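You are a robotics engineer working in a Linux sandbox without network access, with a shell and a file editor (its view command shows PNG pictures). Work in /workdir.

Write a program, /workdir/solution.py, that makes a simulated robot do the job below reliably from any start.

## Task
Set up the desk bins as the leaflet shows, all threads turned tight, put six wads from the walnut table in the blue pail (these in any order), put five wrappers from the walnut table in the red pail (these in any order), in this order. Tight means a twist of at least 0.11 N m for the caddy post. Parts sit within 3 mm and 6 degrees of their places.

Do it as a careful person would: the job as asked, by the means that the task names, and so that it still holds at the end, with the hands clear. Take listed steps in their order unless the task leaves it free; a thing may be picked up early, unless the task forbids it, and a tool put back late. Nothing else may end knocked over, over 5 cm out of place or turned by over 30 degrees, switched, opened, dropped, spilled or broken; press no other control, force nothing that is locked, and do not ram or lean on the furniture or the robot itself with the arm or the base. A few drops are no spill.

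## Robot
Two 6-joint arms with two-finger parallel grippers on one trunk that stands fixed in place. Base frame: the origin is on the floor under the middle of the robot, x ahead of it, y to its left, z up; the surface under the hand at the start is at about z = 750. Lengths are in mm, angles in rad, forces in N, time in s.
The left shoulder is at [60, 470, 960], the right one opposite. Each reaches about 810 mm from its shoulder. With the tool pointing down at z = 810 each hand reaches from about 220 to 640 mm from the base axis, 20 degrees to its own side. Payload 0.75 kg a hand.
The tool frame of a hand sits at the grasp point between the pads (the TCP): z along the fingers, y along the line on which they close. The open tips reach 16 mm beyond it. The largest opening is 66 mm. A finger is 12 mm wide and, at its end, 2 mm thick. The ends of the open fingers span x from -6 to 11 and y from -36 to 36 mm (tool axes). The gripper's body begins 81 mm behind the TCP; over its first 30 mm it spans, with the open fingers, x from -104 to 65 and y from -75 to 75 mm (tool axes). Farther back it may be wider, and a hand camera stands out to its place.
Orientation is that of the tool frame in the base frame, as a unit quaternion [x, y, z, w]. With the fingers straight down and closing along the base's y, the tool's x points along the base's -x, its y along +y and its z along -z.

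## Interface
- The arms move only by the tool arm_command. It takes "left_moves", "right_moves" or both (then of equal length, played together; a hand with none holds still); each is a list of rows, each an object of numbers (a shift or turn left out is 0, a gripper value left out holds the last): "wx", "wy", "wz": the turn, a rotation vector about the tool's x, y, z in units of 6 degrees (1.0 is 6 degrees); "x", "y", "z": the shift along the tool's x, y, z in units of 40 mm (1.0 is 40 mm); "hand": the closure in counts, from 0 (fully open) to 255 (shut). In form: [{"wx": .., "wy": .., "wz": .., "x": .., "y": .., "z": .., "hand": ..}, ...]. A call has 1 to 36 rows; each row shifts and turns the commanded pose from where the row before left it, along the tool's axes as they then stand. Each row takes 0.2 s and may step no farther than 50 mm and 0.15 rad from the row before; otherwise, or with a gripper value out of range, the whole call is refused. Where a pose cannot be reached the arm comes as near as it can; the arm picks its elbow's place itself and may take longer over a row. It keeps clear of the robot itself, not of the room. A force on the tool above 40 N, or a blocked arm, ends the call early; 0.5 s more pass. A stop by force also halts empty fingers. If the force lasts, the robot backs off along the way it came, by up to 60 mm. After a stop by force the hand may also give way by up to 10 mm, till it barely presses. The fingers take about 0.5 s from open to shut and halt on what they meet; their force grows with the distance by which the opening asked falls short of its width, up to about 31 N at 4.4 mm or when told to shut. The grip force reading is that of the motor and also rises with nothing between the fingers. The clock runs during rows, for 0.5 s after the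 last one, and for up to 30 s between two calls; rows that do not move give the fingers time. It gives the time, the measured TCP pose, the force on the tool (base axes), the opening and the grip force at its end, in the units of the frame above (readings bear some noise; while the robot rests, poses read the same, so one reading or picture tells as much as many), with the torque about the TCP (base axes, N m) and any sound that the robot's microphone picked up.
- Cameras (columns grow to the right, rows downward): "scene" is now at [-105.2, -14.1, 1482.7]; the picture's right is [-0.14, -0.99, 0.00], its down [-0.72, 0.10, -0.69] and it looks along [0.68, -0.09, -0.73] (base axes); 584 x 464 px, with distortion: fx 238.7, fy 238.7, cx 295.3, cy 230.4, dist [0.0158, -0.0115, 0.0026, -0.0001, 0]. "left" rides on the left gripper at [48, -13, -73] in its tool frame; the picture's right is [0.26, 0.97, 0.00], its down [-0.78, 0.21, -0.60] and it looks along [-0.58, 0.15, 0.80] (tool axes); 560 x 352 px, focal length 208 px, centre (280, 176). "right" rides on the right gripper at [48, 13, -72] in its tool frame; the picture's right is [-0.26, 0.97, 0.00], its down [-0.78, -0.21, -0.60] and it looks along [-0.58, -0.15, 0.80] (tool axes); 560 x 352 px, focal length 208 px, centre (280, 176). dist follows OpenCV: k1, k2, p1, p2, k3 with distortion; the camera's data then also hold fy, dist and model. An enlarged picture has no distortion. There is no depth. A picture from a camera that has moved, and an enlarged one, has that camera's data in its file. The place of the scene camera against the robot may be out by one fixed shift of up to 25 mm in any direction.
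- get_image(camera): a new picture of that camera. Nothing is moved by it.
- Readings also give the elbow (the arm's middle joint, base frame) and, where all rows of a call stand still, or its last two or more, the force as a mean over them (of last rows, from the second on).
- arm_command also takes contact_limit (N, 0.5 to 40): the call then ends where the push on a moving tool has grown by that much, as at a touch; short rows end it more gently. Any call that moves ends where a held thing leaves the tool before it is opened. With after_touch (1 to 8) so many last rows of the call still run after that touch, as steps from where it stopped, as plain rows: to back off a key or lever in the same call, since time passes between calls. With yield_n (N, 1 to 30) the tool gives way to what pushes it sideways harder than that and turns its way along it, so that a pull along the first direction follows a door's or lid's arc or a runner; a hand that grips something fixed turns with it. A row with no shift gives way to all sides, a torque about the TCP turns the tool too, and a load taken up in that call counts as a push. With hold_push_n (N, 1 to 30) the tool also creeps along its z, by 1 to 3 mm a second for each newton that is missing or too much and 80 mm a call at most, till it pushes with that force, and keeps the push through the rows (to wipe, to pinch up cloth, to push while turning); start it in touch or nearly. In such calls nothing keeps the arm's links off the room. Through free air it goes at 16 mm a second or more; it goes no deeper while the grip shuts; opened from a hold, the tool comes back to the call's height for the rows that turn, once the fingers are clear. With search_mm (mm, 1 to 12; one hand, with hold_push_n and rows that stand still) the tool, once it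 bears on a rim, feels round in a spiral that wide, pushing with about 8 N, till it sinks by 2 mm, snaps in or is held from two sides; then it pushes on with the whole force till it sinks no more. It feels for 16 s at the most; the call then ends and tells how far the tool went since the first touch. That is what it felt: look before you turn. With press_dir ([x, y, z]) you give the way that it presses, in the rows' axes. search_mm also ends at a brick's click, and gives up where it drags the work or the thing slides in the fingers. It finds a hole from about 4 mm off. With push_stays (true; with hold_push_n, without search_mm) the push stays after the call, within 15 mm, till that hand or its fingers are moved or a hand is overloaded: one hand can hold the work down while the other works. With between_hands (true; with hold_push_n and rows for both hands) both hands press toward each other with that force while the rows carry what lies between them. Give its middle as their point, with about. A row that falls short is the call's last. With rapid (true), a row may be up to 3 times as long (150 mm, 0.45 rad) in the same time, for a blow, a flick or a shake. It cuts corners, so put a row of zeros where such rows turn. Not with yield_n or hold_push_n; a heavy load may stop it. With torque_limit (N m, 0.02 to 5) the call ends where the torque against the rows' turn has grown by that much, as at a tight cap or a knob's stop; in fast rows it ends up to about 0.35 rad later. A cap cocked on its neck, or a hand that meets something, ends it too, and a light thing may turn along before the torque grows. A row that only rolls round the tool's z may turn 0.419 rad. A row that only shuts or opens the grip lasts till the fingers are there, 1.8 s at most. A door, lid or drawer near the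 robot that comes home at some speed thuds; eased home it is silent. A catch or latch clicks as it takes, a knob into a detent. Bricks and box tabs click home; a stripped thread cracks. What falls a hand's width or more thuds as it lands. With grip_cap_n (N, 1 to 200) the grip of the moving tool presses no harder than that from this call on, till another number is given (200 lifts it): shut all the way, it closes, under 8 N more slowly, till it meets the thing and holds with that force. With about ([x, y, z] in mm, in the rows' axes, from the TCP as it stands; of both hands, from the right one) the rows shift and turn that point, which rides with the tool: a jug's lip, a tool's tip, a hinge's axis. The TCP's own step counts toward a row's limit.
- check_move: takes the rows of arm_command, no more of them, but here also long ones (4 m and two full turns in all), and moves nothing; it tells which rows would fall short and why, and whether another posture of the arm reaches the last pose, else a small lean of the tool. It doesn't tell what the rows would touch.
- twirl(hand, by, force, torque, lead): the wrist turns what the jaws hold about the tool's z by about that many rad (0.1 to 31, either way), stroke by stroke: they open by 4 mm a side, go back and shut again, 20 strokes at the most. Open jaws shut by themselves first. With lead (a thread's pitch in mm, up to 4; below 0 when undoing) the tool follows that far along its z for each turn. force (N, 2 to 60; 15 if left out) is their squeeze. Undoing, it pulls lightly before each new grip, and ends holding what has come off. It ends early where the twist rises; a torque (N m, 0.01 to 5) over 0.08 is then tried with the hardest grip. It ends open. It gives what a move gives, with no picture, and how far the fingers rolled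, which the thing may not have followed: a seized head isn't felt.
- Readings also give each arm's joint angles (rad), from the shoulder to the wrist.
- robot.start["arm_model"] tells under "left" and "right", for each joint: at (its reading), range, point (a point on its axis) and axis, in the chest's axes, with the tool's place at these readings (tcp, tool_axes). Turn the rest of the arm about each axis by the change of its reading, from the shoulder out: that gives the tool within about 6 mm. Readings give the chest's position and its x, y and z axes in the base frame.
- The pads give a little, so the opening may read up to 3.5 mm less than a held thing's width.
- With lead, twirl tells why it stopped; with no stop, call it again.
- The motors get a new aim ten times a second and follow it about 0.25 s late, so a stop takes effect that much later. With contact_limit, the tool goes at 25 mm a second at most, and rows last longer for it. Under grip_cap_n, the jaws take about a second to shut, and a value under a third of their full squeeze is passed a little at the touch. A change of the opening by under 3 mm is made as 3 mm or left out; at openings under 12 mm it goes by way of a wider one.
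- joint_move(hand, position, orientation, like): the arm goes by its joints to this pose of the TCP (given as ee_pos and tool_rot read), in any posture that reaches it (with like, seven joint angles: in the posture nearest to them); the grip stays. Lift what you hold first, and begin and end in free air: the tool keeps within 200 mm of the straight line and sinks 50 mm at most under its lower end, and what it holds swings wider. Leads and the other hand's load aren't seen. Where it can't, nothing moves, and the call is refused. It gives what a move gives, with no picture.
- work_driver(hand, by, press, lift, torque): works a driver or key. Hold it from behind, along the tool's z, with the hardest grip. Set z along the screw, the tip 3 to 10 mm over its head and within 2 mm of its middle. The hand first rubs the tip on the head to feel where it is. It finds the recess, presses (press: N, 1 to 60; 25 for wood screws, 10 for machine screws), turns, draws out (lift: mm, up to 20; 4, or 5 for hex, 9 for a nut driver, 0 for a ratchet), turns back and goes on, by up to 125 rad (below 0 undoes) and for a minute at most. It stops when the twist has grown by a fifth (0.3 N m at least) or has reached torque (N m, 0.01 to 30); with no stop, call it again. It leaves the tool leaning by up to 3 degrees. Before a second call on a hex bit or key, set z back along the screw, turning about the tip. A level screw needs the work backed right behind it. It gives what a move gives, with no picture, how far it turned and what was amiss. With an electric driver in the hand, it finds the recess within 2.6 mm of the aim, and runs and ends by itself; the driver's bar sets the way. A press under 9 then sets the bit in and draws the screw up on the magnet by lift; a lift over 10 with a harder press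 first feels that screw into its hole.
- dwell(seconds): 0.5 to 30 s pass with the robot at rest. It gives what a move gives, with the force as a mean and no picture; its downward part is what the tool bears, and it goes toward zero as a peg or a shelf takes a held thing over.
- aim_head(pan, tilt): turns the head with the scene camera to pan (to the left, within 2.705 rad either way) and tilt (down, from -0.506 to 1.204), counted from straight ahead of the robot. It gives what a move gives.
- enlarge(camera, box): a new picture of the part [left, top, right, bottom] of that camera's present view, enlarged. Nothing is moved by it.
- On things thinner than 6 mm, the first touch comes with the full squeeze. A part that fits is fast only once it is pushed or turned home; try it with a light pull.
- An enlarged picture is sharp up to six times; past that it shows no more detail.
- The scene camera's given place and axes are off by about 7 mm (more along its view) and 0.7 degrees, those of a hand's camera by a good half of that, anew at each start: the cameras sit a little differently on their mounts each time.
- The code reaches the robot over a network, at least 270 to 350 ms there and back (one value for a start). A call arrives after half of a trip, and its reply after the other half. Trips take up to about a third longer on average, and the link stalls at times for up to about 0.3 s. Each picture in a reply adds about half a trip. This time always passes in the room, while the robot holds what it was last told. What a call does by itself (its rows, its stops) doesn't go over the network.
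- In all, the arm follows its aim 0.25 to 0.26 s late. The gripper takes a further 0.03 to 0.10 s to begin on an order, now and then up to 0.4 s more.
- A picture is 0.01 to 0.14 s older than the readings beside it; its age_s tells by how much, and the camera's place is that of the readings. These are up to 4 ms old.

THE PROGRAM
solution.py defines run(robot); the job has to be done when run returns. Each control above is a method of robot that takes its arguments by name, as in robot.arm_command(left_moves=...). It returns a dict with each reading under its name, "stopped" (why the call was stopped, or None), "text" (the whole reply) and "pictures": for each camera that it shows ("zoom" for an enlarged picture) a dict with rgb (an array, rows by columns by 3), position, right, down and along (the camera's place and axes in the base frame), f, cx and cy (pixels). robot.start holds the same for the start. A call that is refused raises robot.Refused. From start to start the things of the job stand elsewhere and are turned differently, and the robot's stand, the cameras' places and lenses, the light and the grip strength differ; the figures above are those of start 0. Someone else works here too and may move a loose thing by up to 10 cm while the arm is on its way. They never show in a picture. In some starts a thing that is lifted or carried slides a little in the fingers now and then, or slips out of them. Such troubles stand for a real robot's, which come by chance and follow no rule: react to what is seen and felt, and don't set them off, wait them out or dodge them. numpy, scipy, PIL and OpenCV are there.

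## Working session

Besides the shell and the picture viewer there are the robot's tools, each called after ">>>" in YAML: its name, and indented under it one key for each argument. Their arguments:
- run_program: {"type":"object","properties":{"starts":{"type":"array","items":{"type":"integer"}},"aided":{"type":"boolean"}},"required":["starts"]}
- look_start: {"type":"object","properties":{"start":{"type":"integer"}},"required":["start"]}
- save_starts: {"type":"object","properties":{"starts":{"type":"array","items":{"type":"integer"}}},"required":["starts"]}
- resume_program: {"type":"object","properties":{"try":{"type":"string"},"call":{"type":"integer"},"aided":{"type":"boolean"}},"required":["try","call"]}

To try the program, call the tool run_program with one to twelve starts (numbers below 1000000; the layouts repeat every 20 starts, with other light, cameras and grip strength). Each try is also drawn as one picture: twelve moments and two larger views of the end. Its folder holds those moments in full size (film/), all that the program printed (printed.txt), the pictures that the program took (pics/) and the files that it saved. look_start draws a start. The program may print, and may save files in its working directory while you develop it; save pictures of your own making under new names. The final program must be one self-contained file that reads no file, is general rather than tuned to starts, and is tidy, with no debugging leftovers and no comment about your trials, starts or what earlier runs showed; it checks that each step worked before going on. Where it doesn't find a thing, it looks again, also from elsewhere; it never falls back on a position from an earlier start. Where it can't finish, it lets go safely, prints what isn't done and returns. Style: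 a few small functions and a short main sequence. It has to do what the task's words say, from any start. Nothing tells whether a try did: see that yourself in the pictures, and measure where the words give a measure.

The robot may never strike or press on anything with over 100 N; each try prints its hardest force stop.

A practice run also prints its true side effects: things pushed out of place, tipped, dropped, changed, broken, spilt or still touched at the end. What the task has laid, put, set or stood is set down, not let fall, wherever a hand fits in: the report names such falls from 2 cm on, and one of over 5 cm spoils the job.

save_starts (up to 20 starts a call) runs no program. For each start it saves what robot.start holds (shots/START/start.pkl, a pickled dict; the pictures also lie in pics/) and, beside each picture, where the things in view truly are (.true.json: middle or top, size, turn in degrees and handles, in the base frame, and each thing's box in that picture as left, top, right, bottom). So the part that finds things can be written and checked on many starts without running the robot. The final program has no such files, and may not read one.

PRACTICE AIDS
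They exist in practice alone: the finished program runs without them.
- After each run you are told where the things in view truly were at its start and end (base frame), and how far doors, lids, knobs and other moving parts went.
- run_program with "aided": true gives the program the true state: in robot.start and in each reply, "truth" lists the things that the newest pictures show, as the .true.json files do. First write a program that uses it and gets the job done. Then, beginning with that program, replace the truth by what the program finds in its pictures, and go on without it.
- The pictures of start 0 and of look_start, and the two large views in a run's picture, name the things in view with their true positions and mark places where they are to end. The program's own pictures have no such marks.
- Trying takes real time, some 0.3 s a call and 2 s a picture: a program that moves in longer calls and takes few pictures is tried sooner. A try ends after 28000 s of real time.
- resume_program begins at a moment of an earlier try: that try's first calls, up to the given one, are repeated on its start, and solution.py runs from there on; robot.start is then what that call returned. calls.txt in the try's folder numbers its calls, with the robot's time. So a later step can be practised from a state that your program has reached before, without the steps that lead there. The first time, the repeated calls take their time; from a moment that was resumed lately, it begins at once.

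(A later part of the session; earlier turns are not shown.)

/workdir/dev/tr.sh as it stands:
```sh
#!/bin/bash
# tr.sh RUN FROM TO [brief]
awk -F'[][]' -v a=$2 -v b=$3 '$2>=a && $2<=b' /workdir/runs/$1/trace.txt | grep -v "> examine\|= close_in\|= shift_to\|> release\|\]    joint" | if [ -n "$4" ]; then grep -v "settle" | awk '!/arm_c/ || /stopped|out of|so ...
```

>>> resume_program:
  try: "066_start58"
  call: 997
  aided: true

```text
start 58: the program ran to its end; ended at 2049 s after 186 calls; force stops 0; side effects: none; picture: runs/068_start58/film.png
truly, at the start (base frame, mm): bin caddy middle [560.0, -64.0, 765.0], turned -92.0 degrees; blue pail middle [631.0, 233.0, 810.0], turned 83.0 degrees; blue sign middle [445.0, -480.0, 779.0], turned -77.0 degrees; red pail middle [595.0, -305.0, 810.0], turned -90.0 degrees; red sign middle [411.0, -488.0, 779.0], turned -77.0 degrees; caddy post middle [479.0, -472.0, 834.0], turned 103.0 degrees; carrying knob middle [519.0, 252.0, 767.0], turned -67.0 degrees; yellow pail ring middle [620.0, 456.0, 758.0], turned 49.0 degrees; green pail ring middle [597.0, -489.0, 758.0], turned -82.0 degrees; wad middle [426.0, 99.0, 763.0], turned -164.0 degrees; wad middle [433.0, -66.0, 763.0], turned 93.0 degrees; wad middle [362.0, 340.0, 762.0], turned 39.0 degrees; wad middle [283.0, -421.0, 762.0], turned -67.0 degrees; wad middle [298.0, 70.0, 761.0], turned 0.0 degrees; wad middle [481.0, -327.0, 763.0], turned 105.0 degrees; wrapper middle [512.0, 158.0, 760.0], turned 11.0 degrees
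truly, at the end (base frame, mm): bin caddy middle [345.0, 4.0, 765.0], turned -90.0 degrees; blue pail middle [358.0, 86.0, 818.0], turned -92.0 degrees; blue sign middle [283.0, 83.0, 779.0], turned -89.0 degrees; red pail middle [358.0, -75.0, 818.0], turned -91.0 degrees; red sign middle [285.0, -75.0, 779.0], turned -90.0 degrees; caddy post middle [359.0, 4.0, 842.0], turned -16.0 degrees; carrying knob middle [359.0, 4.0, 923.0], turned -96.0 degrees; yellow pail ring middle [358.0, 86.0, 874.0], turned -12.0 degrees; green pail ring middle [358.0, -75.0, 874.0], turned 11.0 degrees; wad middle [390.0, 74.0, 778.0], turned -111.0 degrees; wad middle [384.0, 110.0, 787.0], turned -39.0 degrees; wrapper middle [345.0, -75.0, 771.0], turned -90.0 degrees; red pail top [358.0, -75.0, 762.0], turned -91.0 degrees; wrapper middle [390.0, -67.0, 774.0], turned -81.0 degrees; wrapper middle [367.0, -89.0, 788.0], turned -92.0 degrees; wrapper middle [357.0, -61.0, 783.0], turned 104.0 degrees
[1072] trouble bin_piece wrapper red pail : the wrapper could not be taken
[1146] trouble bin_piece wrapper red pail : the wrapper could not be taken
[1183] DONE
```

```bash
cd /workdir; W=170 dev/tr.sh 068_start58 997 1165 | grep -v "trim\|weigh\|fit caddy\|settle" | awk '!/arm_c/ || /n=[0-9]+ \{|n=1[0-9] /' | head -90
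```

```text
[1003] STEP put wrapper 5 in the red pail
[1003] > rake right wrapper a(6, 4, 4)
[1005] = examine right wrapper -> True 0.1s
[1008] arm_c r n=5 {'contact_limit': 15} p=[ 686.1 -220.8 781.7] F=[-6.7 -2.4 3.5] w=17.9 T=0.01 t=1711.9
[1009] arm_c r n=12 p=[ 591.5 -283. 773.4] F=[10.1 3. -3.1] w=17.9 T=-0.03 t=1715.2
[1011] arm_c r n=19 p=[ 283. -519.6 1081.6] F=[ 3.1 -0.9 1. ] w=17.9 T=0.03 t=1721.3
[1016] > rake right wrapper a(6, 4, 4)
[1019] = examine right wrapper -> True 0.0s
[1022] arm_c r n=5 {'contact_limit': 15} p=[ 684.8 -222.2 783. ] F=[-6. -2.1 4.4] w=18.6 T=0.0 t=1740.1
[1023] arm_c r n=12 p=[ 591.1 -284.1 773.9] F=[ 8.4 3.6 -2.3] w=18.6 T=-0.03 t=1743.4
[1030] > rake right wrapper a(6, 4, 4)
[1032] arm_c r n=19 p=[ 650.8 -228.3 844.7] F=[-7.1 -2. 1.1] w=65.9 T=-0.02 t=1761.4
[1033] = examine right wrapper -> True 0.0s
[1036] arm_c r n=5 {'contact_limit': 15} p=[ 681.7 -223.7 782.7] F=[-2. -0.8 3.3] w=18.6 T=-0.01 t=1768.4
[1037] arm_c r n=11 p=[ 591.4 -281.3 773.4] F=[ 9.5 3.2 -2.2] w=18.6 T=-0.01 t=1771.5
[1044] > rake right wrapper a(6, 4, 4)
[1046] arm_c r n=19 p=[ 650.9 -228.7 843. ] F=[-7.5 -3.5 -0.3] w=65.6 T=0.0 t=1789.4
[1047] = examine right wrapper -> True 0.1s
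[1050] arm_c r n=5 {'contact_limit': 15} p=[ 679.6 -223.2 781.5] F=[-3.5 -1.3 2.2] w=17.9 T=0.04 t=1796.4
[1051] arm_c r n=11 p=[ 590. -282.6 772.7] F=[ 9.4 2.7 -2.1] w=17.9 T=-0.03 t=1799.5
[1058] > rake right wrapper a(6, 4, 4)
[1060] arm_c r n=19 p=[ 650.2 -228.6 842.3] F=[-7.9 -3.5 1. ] w=65.9 T=0.03 t=1817.6
[1061] = examine right wrapper -> True 0.0s
[1064] arm_c r n=5 {'contact_limit': 15} p=[ 678.4 -224.5 782.2] F=[-6.8 -2.7 4.1] w=17.9 T=0.0 t=1824.4
[1065] arm_c r n=11 p=[ 593. -281.8 772.7] F=[10.3 3.1 -2.9] w=17.9 T=-0.02 t=1827.4
[1072] ## trouble bin_piece wrapper red pail : the wrapper could not be taken
[1072] checkpoint trouble 1072
[1072] > recover
[1076] > rake right wrapper a(6, 4, 4)
[1078] arm_c r n=19 p=[ 649.2 -230.6 843.6] F=[-6.8 -2.3 0. ] w=65.9 T=-0.01 t=1848.6
[1079] = examine right wrapper -> True 0.0s
[1082] arm_c r n=5 {'contact_limit': 15} p=[ 678.2 -225.7 783.3] F=[-3.4 -1.8 3.8] w=18.6 T=0.06 t=1855.4
[1083] arm_c r n=11 p=[ 592.9 -281.2 772.9] F=[ 9.6 2.6 -3. ] w=18.6 T=0.01 t=1858.4
[1085] arm_c r n=19 p=[ 281.7 -518.3 1078.4] F=[ 3.1 -0.7 2. ] w=18.6 T=0.0 t=1864.6
[1090] > rake right wrapper a(6, 4, 4)
[1092] arm_c r n=19 p=[ 647.3 -229.7 843.2] F=[-7.6 -4.2 0.1] w=65.9 T=-0.01 t=1876.3
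[1093] = examine right wrapper -> True 0.1s
[1096] arm_c r n=5 {'contact_limit': 15} p=[ 675.3 -227.2 781.9] F=[-4.1 -2.9 2.8] w=17.9 T=-0.01 t=1883.3
[1097] arm_c r n=10 p=[ 591.7 -282.9 773.5] F=[10. 3.3 -3.1] w=17.9 T=0.0 t=1886.1
[1104] > rake right wrapper a(6, 4, 4)
[1106] arm_c r n=19 p=[ 645. -233.7 844. ] F=[-7.8 -3.5 0.1] w=65.9 T=0.01 t=1904.4
[1107] = examine right wrapper -> True 0.0s
[1110] arm_c r n=5 {'contact_limit': 15} p=[ 673.9 -228.1 781.4] F=[-7.5 -3.6 3.9] w=17.9 T=0.02 t=1911.6
[1111] arm_c r n=10 p=[ 590.9 -282.1 773.2] F=[ 9.9 2.9 -2.8] w=17.9 T=-0.02 t=1914.5
[1118] > rake right wrapper a(6, 4, 4)
[1120] arm_c r n=19 p=[ 647.5 -232. 843.4] F=[-5.8 -3.3 0.5] w=65.9 T=0.06 t=1932.8
[1121] = examine right wrapper -> True 0.0s
[1124] arm_c r n=6 {'contact_limit': 15} p=[ 675.1 -226.8 781.4] F=[-3.9 -2.3 3. ] w=17.9 T=0.01 t=1940.0
[1125] arm_c r n=11 p=[ 591.5 -281.9 774.4] F=[ 9.3 2.7 -2.7] w=17.9 T=-0.02 t=1943.0
[1132] > rake right wrapper a(6, 4, 4)
[1134] arm_c r n=19 p=[ 647.6 -230.2 843.5] F=[-7.3 -2.6 1.1] w=65.9 T=-0.01 t=1961.0
[1135] = examine right wrapper -> True 0.1s
[1138] arm_c r n=4 {'contact_limit': 15} p=[ 675.5 -227.1 781.5] F=[-8.4 -3.3 3.4] w=17.9 T=-0.01 t=1968.0
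[1139] arm_c r n=10 p=[ 591.1 -281.4 773.7] F=[ 9.8 3.9 -1.3] w=17.9 T=-0.01 t=1970.9
[1146] ## trouble bin_piece wrapper red pail : the wrapper could not be taken
[1146] checkpoint trouble 1146
[1146] > recover
[1150] > close_in right wrapper . <[ 0. 0. 18.1] y-20.0 t30.0>
[1152] arm_c r n=16 p=[ 650.7 -251. 833.3] F=[-7.4 -2. 1.9] w=65.9 T=0.05 t=1989.4
[1153] = examine right wrapper -> True 0.1s
[1155] arm_c r n=4 {'contact_limit': 10} p=[ 673.2 -226.9 779.1] F=[-0.1 -0.9 1.1] w=65.9 T=0.08 t=1993.7
[1162] arm_c r n=1 {'grip_cap_n': 12} p=[ 671.1 -224.4 769.8] F=[-6. -0.7 5.9] w=37.1 T=0.05 t=2004.1
[1164] arm_c r n=1 {'grip_cap_n': 20} p=[ 675.3 -223.8 771. ] F=[0.9 0.7 0.4] w=36.8 T=0.03 t=2006.8
[1165] > put_in_pail right red pail
[1165] > way_into right red pail 46.80
[1165] = way_into right red pail 46.80 -> (<[358.4 -76.5 882. ] y-127.2 t0.0>,.) 0.2s
```

```bash
cd /workdir && wc -l src/* && cat src/72_raking.py src/85_litter.py
```

```text
   103 src/10_geometry.py
   134 src/20_shapes.py
   310 src/30_vision.py
   271 src/40_arm.py
   137 src/50_bench.py
   185 src/60_routes.py
   344 src/70_handling.py
    50 src/72_raking.py
    84 src/75_caddy.py
   290 src/80_steps.py
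   102 src/85_litter.py
    77 src/90_main.py
  2087 total
# ---------------------------------------------------------------- raking litter that the fingers cannot take

RAKE_OPENING, RAKE_LIFT = 18.0, slide(z=30)


def raking_poses(bench, arm, track):
    """Tool poses that lead both fingertips abreast along a track, leaning as far as the reach demands; or None."""
    lean = np.interp(distance(track, arm.shoulder), (570, 690, 740), (0, 32 * DEG, 52 * DEG))
    tips = slide(*track[:, :3, 3].T) @ spin(Z, arm.bearing(track)) @ DOWN @ spin(Y, -lean)
    tools = tips @ spin(Z, ALL_ROUND[:, None]) @ slide(z=-16)
    angles = arm.angles_for(np.stack([tools, RAKE_LIFT @ tools @ slide(z=-35)], 2))
    free = leeway(angles).min((1, 2)) * (abs(np.diff(angles, axis=1)).max((1, 2, 3)) < 0.8)
    gaps = Room(bench.kit(), bench.leaflet).clearance(arm, angles, RAKE_OPENING, enough=10).reshape(len(tools), -1).min(1)
    askew = abs(tools[:, 0, :3, Y] @ unit((track[-1] - track[0])[:3, 3])) + 2 * abs(tools[:, 0, Z, Y])
    merit = np.where((free > 0) & (gaps > 4) & (askew < 0.7), 1 + gaps / 20 + np.minimum(free, 0.3) - askew, 0)
    return tools[merit.argmax()] if merit.any() else None


def rake(bench, arm, piece, tools):
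    """Sets the fingertips down behind a piece of litter, or on it, and draws it along with them."""
    start = bench.poses[piece]
    if approach(bench, arm, piece, inverse(start) @ RAKE_LIFT @ tools[0] @ slide(z=STAND_OFF - 35)):
        tools = slide(*(bench.poses[piece] - start)[:2, 3]) @ tools
        arm.grip(RAKE_OPENING)
        arm.go(RAKE_LIFT @ tools[0])
        arm.go(tools[0], 8, contact_limit=15)
        arm.follow(arm.angles_for(tools[1:], LOWEST[2]), 12, push=1)
        arm.go(RAKE_LIFT @ tools[-1])
        look_round(bench)


def rake_free(bench, piece):
    """Rakes a piece of litter to the nearest spot where it can be taken; gives False if there is no way."""
    start, kit = bench.poses[piece], Room(bench.kit(), bench.leaflet)
    spots = free_spots(bench, piece, start[:2, 3] + bench.vary(15, 2))
    spots = spots[in_easy_reach(bench.left, spots, 560) | in_easy_reach(bench.right, spots, 560)]
    tracks = (between(start, on_table(*spot, yaw_of(start)), 6) for spot in spots[::3])
    clear = (track for track in tracks if stays_clear(kit, track, circle(piece.radius, 10, count=12)))
    for on_top, track in itertools.product((False, True), itertools.islice(clear, 40)):
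        back = unit((track[0] - track[-1])[:3, 3])
        behind = back[:2] * (np.linalg.norm(back @ start[:3, :3] * piece.corners.max(0)) + 5)
        tips = (slide(z=piece.height - 9) if on_top else slide(*behind, 2)) @ track
        for arm in sorted(bench.arms, key=lambda arm: distance(arm.shoulder, start)):
            tools = raking_poses(bench, arm, tips)
            if tools is not None and choose(bench, piece, grips_of(piece), bench.arms, start=track[-1]):
                rake(bench, arm, piece, tools)
                return True
    return False


# ---------------------------------------------------------------- the litter

DEPTHS = np.arange(-45, 46, 5)
LOOKOUTS = on_table(*np.transpose([(520, 0), (340, 290), (340, -290), (600, 280), (600, -280), (360, 540), (360, -540), (620, 540), (620, -540)]))


def way_into(bench, arm, pail, opening):
    """The tool's pose in the middle of the pail's mouth, and how deep it can go from there with this opening."""
    mouth = seat(bench, pail) @ slide(z=124)
    lean, roll = block(np.arange(0, 41, 8) * DEG, ALL_ROUND).T
    tools = slide(*mouth[:3, 3]) @ spin(Z, arm.bearing(mouth)) @ DOWN @ spin(Y, -lean) @ spin(Z, roll)
    angles = arm.angles_for(tools[:, None] @ slide(z=DEPTHS))
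    gaps = bench.room().clearance(arm, angles, opening, load_points(arm), 8).reshape(len(tools), -1)
    steps = ((leeway(angles) > 0.05) & (gaps > 6)).cumprod(1).sum(1)
    best = np.argmax(steps - 0.5 * abs(angles[:, 0, 5] - arm.angles[5]))
    if DEPTHS[steps[best] - 1] < -15 or not steps[best]:
        raise Trouble(f'the {arm.side} hand does not reach into the {pail.name}')
    return tools[best], DEPTHS[steps[best] - 1]


def put_in_pail(bench, arm, pail):
    """Lowers the load into the pail as far as the fingers have room, and lets go."""
    opening = min(arm.opening + 10, 66)
    mouth, depth = way_into(bench, arm, pail, opening)
    park(bench)
    try:
        travel(bench, arm, arm.angles_for(mouth @ slide(z=DEPTHS[0])))
        mouth = check_caddy(bench, arm) @ mouth
        arm.go(mouth @ slide(z=depth), 10)
    except Trouble:
        if arm.load or distance(arm.pose, mouth) > 60:
            raise
        return  # what slips out over the pail falls into it
    arm.grip(opening)
    arm.load = None
    arm.go(mouth @ slide(z=-35))
    arm.grip(66)


def look_down_on(bench, place):
    """Seeks litter round a place with the nearer hand's camera."""
    arm = min(bench.arms, key=lambda arm: distance(arm.shoulder, place))
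    angles = views_onto(bench, arm, place, 35 * DEG, (300, 380), 40)
    if len(angles):
        park(bench, but=arm)
        travel(bench, arm, angles[distance(arm.true_frames(angles)[-1] @ arm.mount, place).argmin()])
        view, span = arm.look(apply(place, circle(170, 0))), np.array([-190, 190])
        bench.note_litter(TableMap(view, place[0, 3] + span, place[1, 3] + span, bench.kit(), whole_table=True))


def take_nearest(bench, name, grips, arms):
    """Goes for the nearest piece of this kind that the first of the arms can take, or else the second; gives False if there is none."""
    for arm in arms:
        for piece in sorted(bench.litter(name), key=lambda piece: distance(bench.poses[piece], arm.shoulder)):
            choice = choose(bench, piece, grips, [arm])
            if choice:
                take(bench, arm, piece, grips, choice[1])
                return True
    return False


def tackle(bench, name, pail):
    """Takes a known piece of this kind, or rakes one to where it can be taken; gives False if there is none."""
    arms = bench.arms if pail is BLUE_PAIL else bench.arms[::-1]
    return (take_nearest(bench, name, GRIPS[name], arms)
            or bench.failures % 3 < 2 and any(rake_free(bench, piece) for piece in bench.litter(name))
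            or take_nearest(bench, name, ASLANT, arms))


def seek(bench, name, pail, lookouts):
    """Looks for a piece to tackle: with the scene camera, and then with the hands' cameras from the lookouts."""
    look_round(bench)
    for lookout in lookouts:
        if tackle(bench, name, pail):
            return True
        look_down_on(bench, lookout)
    return tackle(bench, name, pail)


def loaded_arm(bench):
    return next((arm for arm in bench.arms if arm.load), None)


def bin_piece(bench, name, pail):
    for _ in range(5):
        if loaded_arm(bench):
            return put_in_pail(bench, loaded_arm(bench), pail)
        if not (tackle(bench, name, pail) or seek(bench, name, pail, LOOKOUTS)):
            raise Trouble(f'no further {name} is to be had')
    raise Trouble(f'the {name} could not be taken')


def bin_strays(bench, name, pail):
    """Looks the table over, also behind the bins, for pieces of this kind that have not stayed in the pail."""
    for _ in range(8):
        if loaded_arm(bench):
            put_in_pail(bench, loaded_arm(bench), pail)
        elif not seek(bench, name, pail, LOOKOUTS[:1]):
            return
    raise Trouble(f'a {name} is still on the table')
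```

```bash
cd /workdir && cat src/90_main.py src/80_steps.py
```

```text
# ---------------------------------------------------------------- the job

TRIES = 12


def recover(bench):
    """Feels what the hands still hold, takes them aside and looks at the table anew.

    A part that has failed twice in the same grip is set down, to be taken afresh.
    """
    for arm in bench.arms:
        if arm.load and arm.grip(0) < grips_of(arm.load).widths[0]:
            arm.load = None
        if arm.load not in (None, CADDY, *bench.mounted):
            travel(bench, arm, arm.home)
    look_round(bench)
    for arm in bench.arms:
        if arm.load not in (None, CADDY, *bench.mounted) and not arm.load.sunk and bench.failures % 3 == 2:
            put_aside(bench, arm)


def attempt(bench, step, *arguments):
    for bench.failures in range(TRIES):
        try:
            if bench.failures and bench.map:
                recover(bench)
            return step(bench, *arguments)
        except (Trouble, bench.robot.Refused) as trouble:
            last = trouble
    raise Trouble(last)


def withdraw(bench):
    """Sets down what the hands still hold and takes them clear."""
    for arm in bench.arms:
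        with contextlib.suppress(Trouble, bench.robot.Refused):
            if arm.load is CADDY or arm.load in bench.mounted:
                release(bench, arm, grips_of(arm.load).opening)
            elif arm.load:
                put_aside(bench, arm)
    with contextlib.suppress(Trouble, bench.robot.Refused):
        park(bench)


STEPS = (('find the things', get_ready),
         ('calibrate the arms', calibrate_arms, 4, 60),
         ('bring the caddy within reach', fetch_caddy, 1),
         ('calibrate the arms finely', calibrate_arms, 9, 40),
         ('screw the post tight', screw_post),
         ('set the caddy straight', fetch_caddy, 2),
         ('snap the knob on', mount, KNOB, snap_knob),
         ('put the blue pail in', mount, BLUE_PAIL, stand_pail),
         ('put the red pail in', mount, RED_PAIL, stand_pail),
         ('turn the owls to the front', owls_to_front, 2.5 * DEG),
         ('lay the yellow ring on', mount, YELLOW_RING, lay_ring),
         ('snap the yellow ring home', press_ring, YELLOW_RING),
         ('lay the green ring on', mount, GREEN_RING, lay_ring),
         ('snap the green ring home', press_ring, GREEN_RING),
         ('check the owls', owls_to_front, 3.5 * DEG),
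         ('put the red sign in', mount, RED_SIGN, slot_sign),
         ('put the blue sign in', mount, BLUE_SIGN, slot_sign),
         ('check the owls again', owls_to_front, 4 * DEG),
         *((f'put wad {k + 1} in the blue pail', bin_piece, 'wad', BLUE_PAIL) for k in range(6)),
         ('check for stray wads', bin_strays, 'wad', BLUE_PAIL),
         *((f'put wrapper {k + 1} in the red pail', bin_piece, 'wrapper', RED_PAIL) for k in range(5)),
         ('check for stray wrappers', bin_strays, 'wrapper', RED_PAIL))


def run(robot):
    bench = Bench(robot)
    for number, (_, step, *arguments) in enumerate(STEPS):
        try:
            attempt(bench, step, *arguments)
        except Trouble as trouble:
            print(f'Stopped, as {trouble}. Not done:', '; '.join(name for name, *_ in STEPS[number:]))
            break
    withdraw(bench)
# ---------------------------------------------------------------- the leaflet's steps

SEARCH = np.array([(0, 0), (-1.3, 0), (1.3, 0), (0, -1.5), (0, 1.5), (0, 0)])
STROKE, TIP, STUD = 2.85, 8 * DEG, 10.5
PAIL_IN_WELL = replace(GRIPS['pail'].upright(), widths=(0.3, 16))
TIGHT, AMPLY_TIGHT = 0.16, 0.24  # N m; both leave room for the error of the reading


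def seat(bench, part):
    return bench.poses[CADDY] @ SEATS[part]


def any_way_round(place):
    return place @ spin(Z, ALL_ROUND[::2])


def height_above(arm, place):
    """How far the highest point of the load's foot is above its place."""
    off = change_between(place, arm.pose @ arm.load_pose)
    return off[Z] + arm.load.radius * np.hypot(*off[3:5])


def see_past_load(bench, arm, part):
    """A part's pose as both cameras show it past the loaded hand."""
    guess, shape = bench.poses[part], bench.shape(part)
    views = arm.look(apply(guess, shape.corners)), bench.look(apply(guess, shape.corners))
    for view in views:
        view.hidden |= cv2.dilate(view.silhouette(arm.load, arm.pose @ arm.load_pose), disc(7))
    pose, share = fit([(view, shape) for view in views], guess, ON_TABLE)
    if share < 0.45:
        raise Trouble(f'the {part.name} is no longer where it was')
    return pose


def check_caddy(bench, arm):
    """Looks where the caddy is; gives how it has moved."""
    before = bench.poses[CADDY]
    bench.place_caddy(see_past_load(bench, arm, CADDY))
    return bench.poses[CADDY] @ inverse(before)


def clear_of_knob(bench, place):
    return slide(*0.15 * (place - seat(bench, POST))[:2, 3]) @ place


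def lift_off(bench, arm, place, above):
    arm.go(holding(arm, place, above), 6)
    arm.go(holding(arm, clear_of_knob(bench, place), above + 10), 6)


def measure_up(bench, arm, place, above):
    """Brings the load over its place on the caddy and measures both; gives that place as it is now seen."""
    park(bench)
    travel(bench, arm, arm.angles_for(holding(arm, clear_of_knob(bench, place), above)))
    locate_load(bench, arm)
    place = check_caddy(bench, arm) @ place
    for pail, ring in RING_OF.items():
        if arm.load is ring:  # a pail has play in its well
            place = slide(*(see_past_load(bench, arm, pail) - place)[:2, 3]) @ place
    return place


def push_down(arm, place, above, force):
    """Lowers the load to so far above its place and then bears on it."""
    arm.go(holding(arm, place, above), 4)
    arm.follow([arm.angles_for(holding(arm, place, above))], 5, push=force)


def is_down(bench, arm, place, height):
    """Tells whether the load is over its place and less than so far above it; all but the post may have swivelled in the fingers."""
    if arm.load is not POST:
        locate_load(bench, arm, hidden_foot(arm.load))
    return height_above(arm, place) < height and distance(arm.pose @ arm.load_pose, place) < 6


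def put_in(bench, arm, place, mouth):
    """Brings the load past the mouth of its seat, which is so far above its place; it tries round about if it bears on the rim.

    Gives the place where it has gone in.
    """
    for shift in SEARCH:
        place = measure_up(bench, arm, place, mouth + 16)
        aim = slide(*shift + bench.vary(0.5, 2)) @ place
        arm.go(holding(arm, aim, mouth + 6))
        arm.settle(holding(arm, aim, mouth + 6))
        push_down(arm, aim, mouth - 5.5, 2)
        if is_down(bench, arm, aim, mouth - 1.5):
            return aim
        lift_off(bench, arm, aim, mouth + 6)
    raise Trouble(f'the {arm.load.name} does not go into its place')


def hook_in(bench, arm, place, mouth, offsets=(-3.9, 2.5)):
    """Puts the load's held end in first, as a tipped edge finds its way; then draws that end to its stop and levels the load.

    The offsets toward the held end are those at which it enters and to which it is drawn.
    """
    to_hand = unit(inverse(arm.load_pose)[:3, 3] * [1, 1, 0])
    tipped = nudged(slide(z=arm.load.radius * TIP), np.r_[0, 0, 0, TIP * np.cross([0, 0, 1], to_hand)])
    entry, drawn = slide(*offsets[0] * to_hand) @ tipped, slide(*offsets[1] * to_hand)
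    place = put_in(bench, arm, place @ entry, mouth) @ inverse(entry)
    arm.go(holding(arm, place @ drawn @ tipped, mouth - 6), 3)
    arm.go(holding(arm, place @ drawn, mouth - 6), 3)
    return place


def snap_home(arm, tool):
    """Bears down from this pose ever harder; tells whether a snap was heard."""
    for force in (12, 18, 24, 30, 35):
        if arm.snapped or arm.follow([arm.angles_for(tool)], 5, push=force):
            break
    arm.relax()
    return arm.snapped


def let_go(bench, arm):
    bench.mounted.add(arm.load)
    release(bench, arm, grips_of(arm.load).opening)


def mount(bench, part, put):
    """Puts a part in its seat, and looks whether it has stayed there."""
    if part not in bench.mounted:
        put(bench, part)
    look_round(bench)
    place = seat(bench, part)
    pose, share = fit([(bench.look(apply(place, part.corners)), bench.shape(part))], place, ON_TABLE)
    if share < 0.35 or distance(pose, place) > 7:
        bench.mounted.remove(part)
        raise Trouble(f'the {part.name} has not stayed in its seat')


def stand_in(bench, arm, places, mouth, enter=put_in):
    """Puts the load in its seat and lets go once it is seen to be down."""
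    place = enter(bench, arm, best_place(bench, arm, places), mouth)
    push_down(arm, place, 1, 0)
    if not is_down(bench, arm, place, 9):
        lift_off(bench, arm, place, mouth + 8)
        raise Trouble(f'the {arm.load.name} does not go all the way down')
    let_go(bench, arm)


def shift_grip(arm):
    arm.relax()
    arm.grip(36)
    arm.roll(-STROKE, 0.4)
    if arm.grip(0) < GRIPS['post'].widths[0]:
        arm.load = None
        arm.back_out(66)
        raise Trouble('the fingers have lost the post')


def tighten(arm, friction):
    """Turns on in small steps while it bears down, so that the caddy stays; gives the highest twist that has lasted."""
    arm.go(slide(z=-1) @ arm.pose, 4, push=8)
    twists, lasting = [0, 0, 0], 0
    while len(twists) < 23 and lasting < AMPLY_TIGHT:
        arm.roll(arm.aim[5] + 0.04, 0.04)
        twists.append(arm.twist - friction)
        lasting = max(lasting, np.mean(twists[-4:]))
    arm.relax()
    return lasting


def screw_tight(arm):
    """Turns the load clockwise, stroke by stroke, till the twist is well above that of the wrist's own friction."""
    friction = []
    for _ in range(20):
        arm.go(slide(z=-1) @ arm.pose, 4, push=4)  # lest the thread lift the caddy and take it along
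        if not arm.roll(STROKE, 0.3, torque_limit=0.06):
            friction.append(arm.twist)
        else:
            if arm.angles[5] > STROKE - 1.3:
                shift_grip(arm)
            if tighten(arm, max(np.median(friction or 0.08), 0)) > TIGHT:
                return
        if arm.angles[5] > STROKE - 0.5:
            shift_grip(arm)
    raise Trouble('the post does not come tight')


def arm_to_mount(bench, part):
    """The arm that holds the part, or is nearer to its seat, or to the part itself where that hardly differs."""
    return min(bench.arms, key=lambda arm: -1 if arm.load is part else distance(arm.shoulder, seat(bench, part))
               + 0.15 * distance(arm.shoulder, bench.poses.get(part, seat(bench, part))))


def screw_post(bench):
    arm, grips = bench.right, GRIPS['post'].upright()
    if POST not in bench.mounted:
        pick_for(bench, POST, grips, arm, any_way_round(seat(bench, POST)))
        places = seat(bench, POST) @ spin(Z, np.arange(0, 360, 5) * DEG)
        place = put_in(bench, arm, places[abs(arm.angles_for(holding(arm, places))[:, 5] + STROKE - 0.2).argmin()], STUD)
        bench.mounted.add(POST)
    elif arm.load is not POST:
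        choice = choose(bench, POST, grips, [arm])
        if not (choice and close_in(bench, arm, POST, grips, choice[1])):
            raise Trouble('the post cannot be taken again')
    screw_tight(arm)
    let_go(bench, arm)


def snap_knob(bench, knob):
    arm, places = arm_to_mount(bench, knob), any_way_round(seat(bench, knob))
    pick_for(bench, knob, GRIPS['knob'], arm, places)
    arm.snapped = False
    place = put_in(bench, arm, best_place(bench, arm, places), 12)
    if not snap_home(arm, holding(arm, place)):
        lift_off(bench, arm, place, 15)
        raise Trouble('the knob does not snap home')
    let_go(bench, arm)


def sight_owl(bench, pail):
    """Measures a pail's pose with its yaw; an owl that does not show is taken to be on the far side."""
    view = bench.look(apply(bench.poses[pail], pail.corners))
    pose, share = fit([(view, bench.shape(pail))], bench.poses[pail], ON_TABLE)
    if share < 0.5:
        raise Trouble(f'the {pail.name} is no longer where it was')
    owl = find_owl(view, pose)
    bench.poses[pail] = pose @ spin(Z, np.pi / 2 - yaw_of(pose)) if owl is None else owl
    return owl is not None


def stand_pail(bench, pail):
    arm, grips, places = arm_to_mount(bench, pail), GRIPS['pail'], any_way_round(seat(bench, pail))
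    if pail in bench.poses and sight_owl(bench, pail) and choose(bench, pail, grips, [arm], places[:1]):
        places = places[:1]
    pick_for(bench, pail, grips, arm, places)
    stand_in(bench, arm, places, WELL_TOP - PLATE)


def face_front(bench, pail, slack):
    """Turns the pail in its well till its owl looks to the front."""
    for _ in range(8):
        park(bench)
        seen = sight_owl(bench, pail)
        turn = wrap(yaw_of(seat(bench, pail)) - yaw_of(bench.poses[pail])) if seen else 90 * DEG
        if abs(turn) < slack:
            return
        slack = 2.5 * DEG
        for share in (1, 0.5):
            if lead_to(bench, pail, PAIL_IN_WELL, bench.poses[pail] @ spin(Z, share * turn)):
                break
    raise Trouble(f"the {pail.name}'s owl does not come to the front")


def owls_to_front(bench, slack):
    for pail in (BLUE_PAIL, RED_PAIL):
        face_front(bench, pail, slack)


def lay_ring(bench, ring):
    arm, places = arm_to_mount(bench, ring), any_way_round(seat(bench, ring))
    pick_for(bench, ring, GRIPS['ring'], arm, places)
    hook_in(bench, arm, best_place(bench, arm, places), 12, (3, -3))
    let_go(bench, arm)


def press_ring(bench, ring):
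    """The open fingers go into the ring as a cone, so that they push it straight down."""
    arm = arm_to_mount(bench, ring)
    tools = seat(bench, ring) @ from_above(all_round(0, -3)[:12], UPRIGHT)
    angles = arm.angles_for(tools)
    gaps = bench.room(dict.fromkeys((ring, BLUE_PAIL, RED_PAIL))).clearance(arm, angles, 66, enough=15)
    tool = tools[np.argmax(gaps / 15 + np.minimum(leeway(angles), 0.3) - 0.05 * abs(angles[:, 5] - arm.angles[5]))]
    arm.grip(66)
    travel(bench, arm, arm.angles_for(tool @ slide(z=-45)))
    examine(bench, arm, ring)
    tool = bench.poses[ring] @ inverse(seat(bench, ring)) @ tool
    arm.snapped = False
    arm.go(tool, 6)
    snapped = snap_home(arm, tool)
    arm.grip(45)
    arm.go(tool @ slide(z=-50))
    if not snapped:
        raise Trouble(f'the {ring.name} does not snap home')


def slot_sign(bench, sign):
    """The right hand takes it from the rack; the left one puts the blue sign in, as only it has room there."""
    arm, place = bench.left if sign is BLUE_SIGN else bench.right, seat(bench, sign)
    meeting = seat(bench, POST) @ slide(0, -70, 205)
    if arm.load is not sign:
        pick_for(bench, sign, GRIPS['sign'], bench.right, (meeting if arm is bench.left else place)[None])
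    if arm.load is not sign:
        hand_over(bench, bench.right, arm, sign_grips(-1), meeting, place)
    stand_in(bench, arm, [place], SLOT_TOP - PLATE, hook_in)
```

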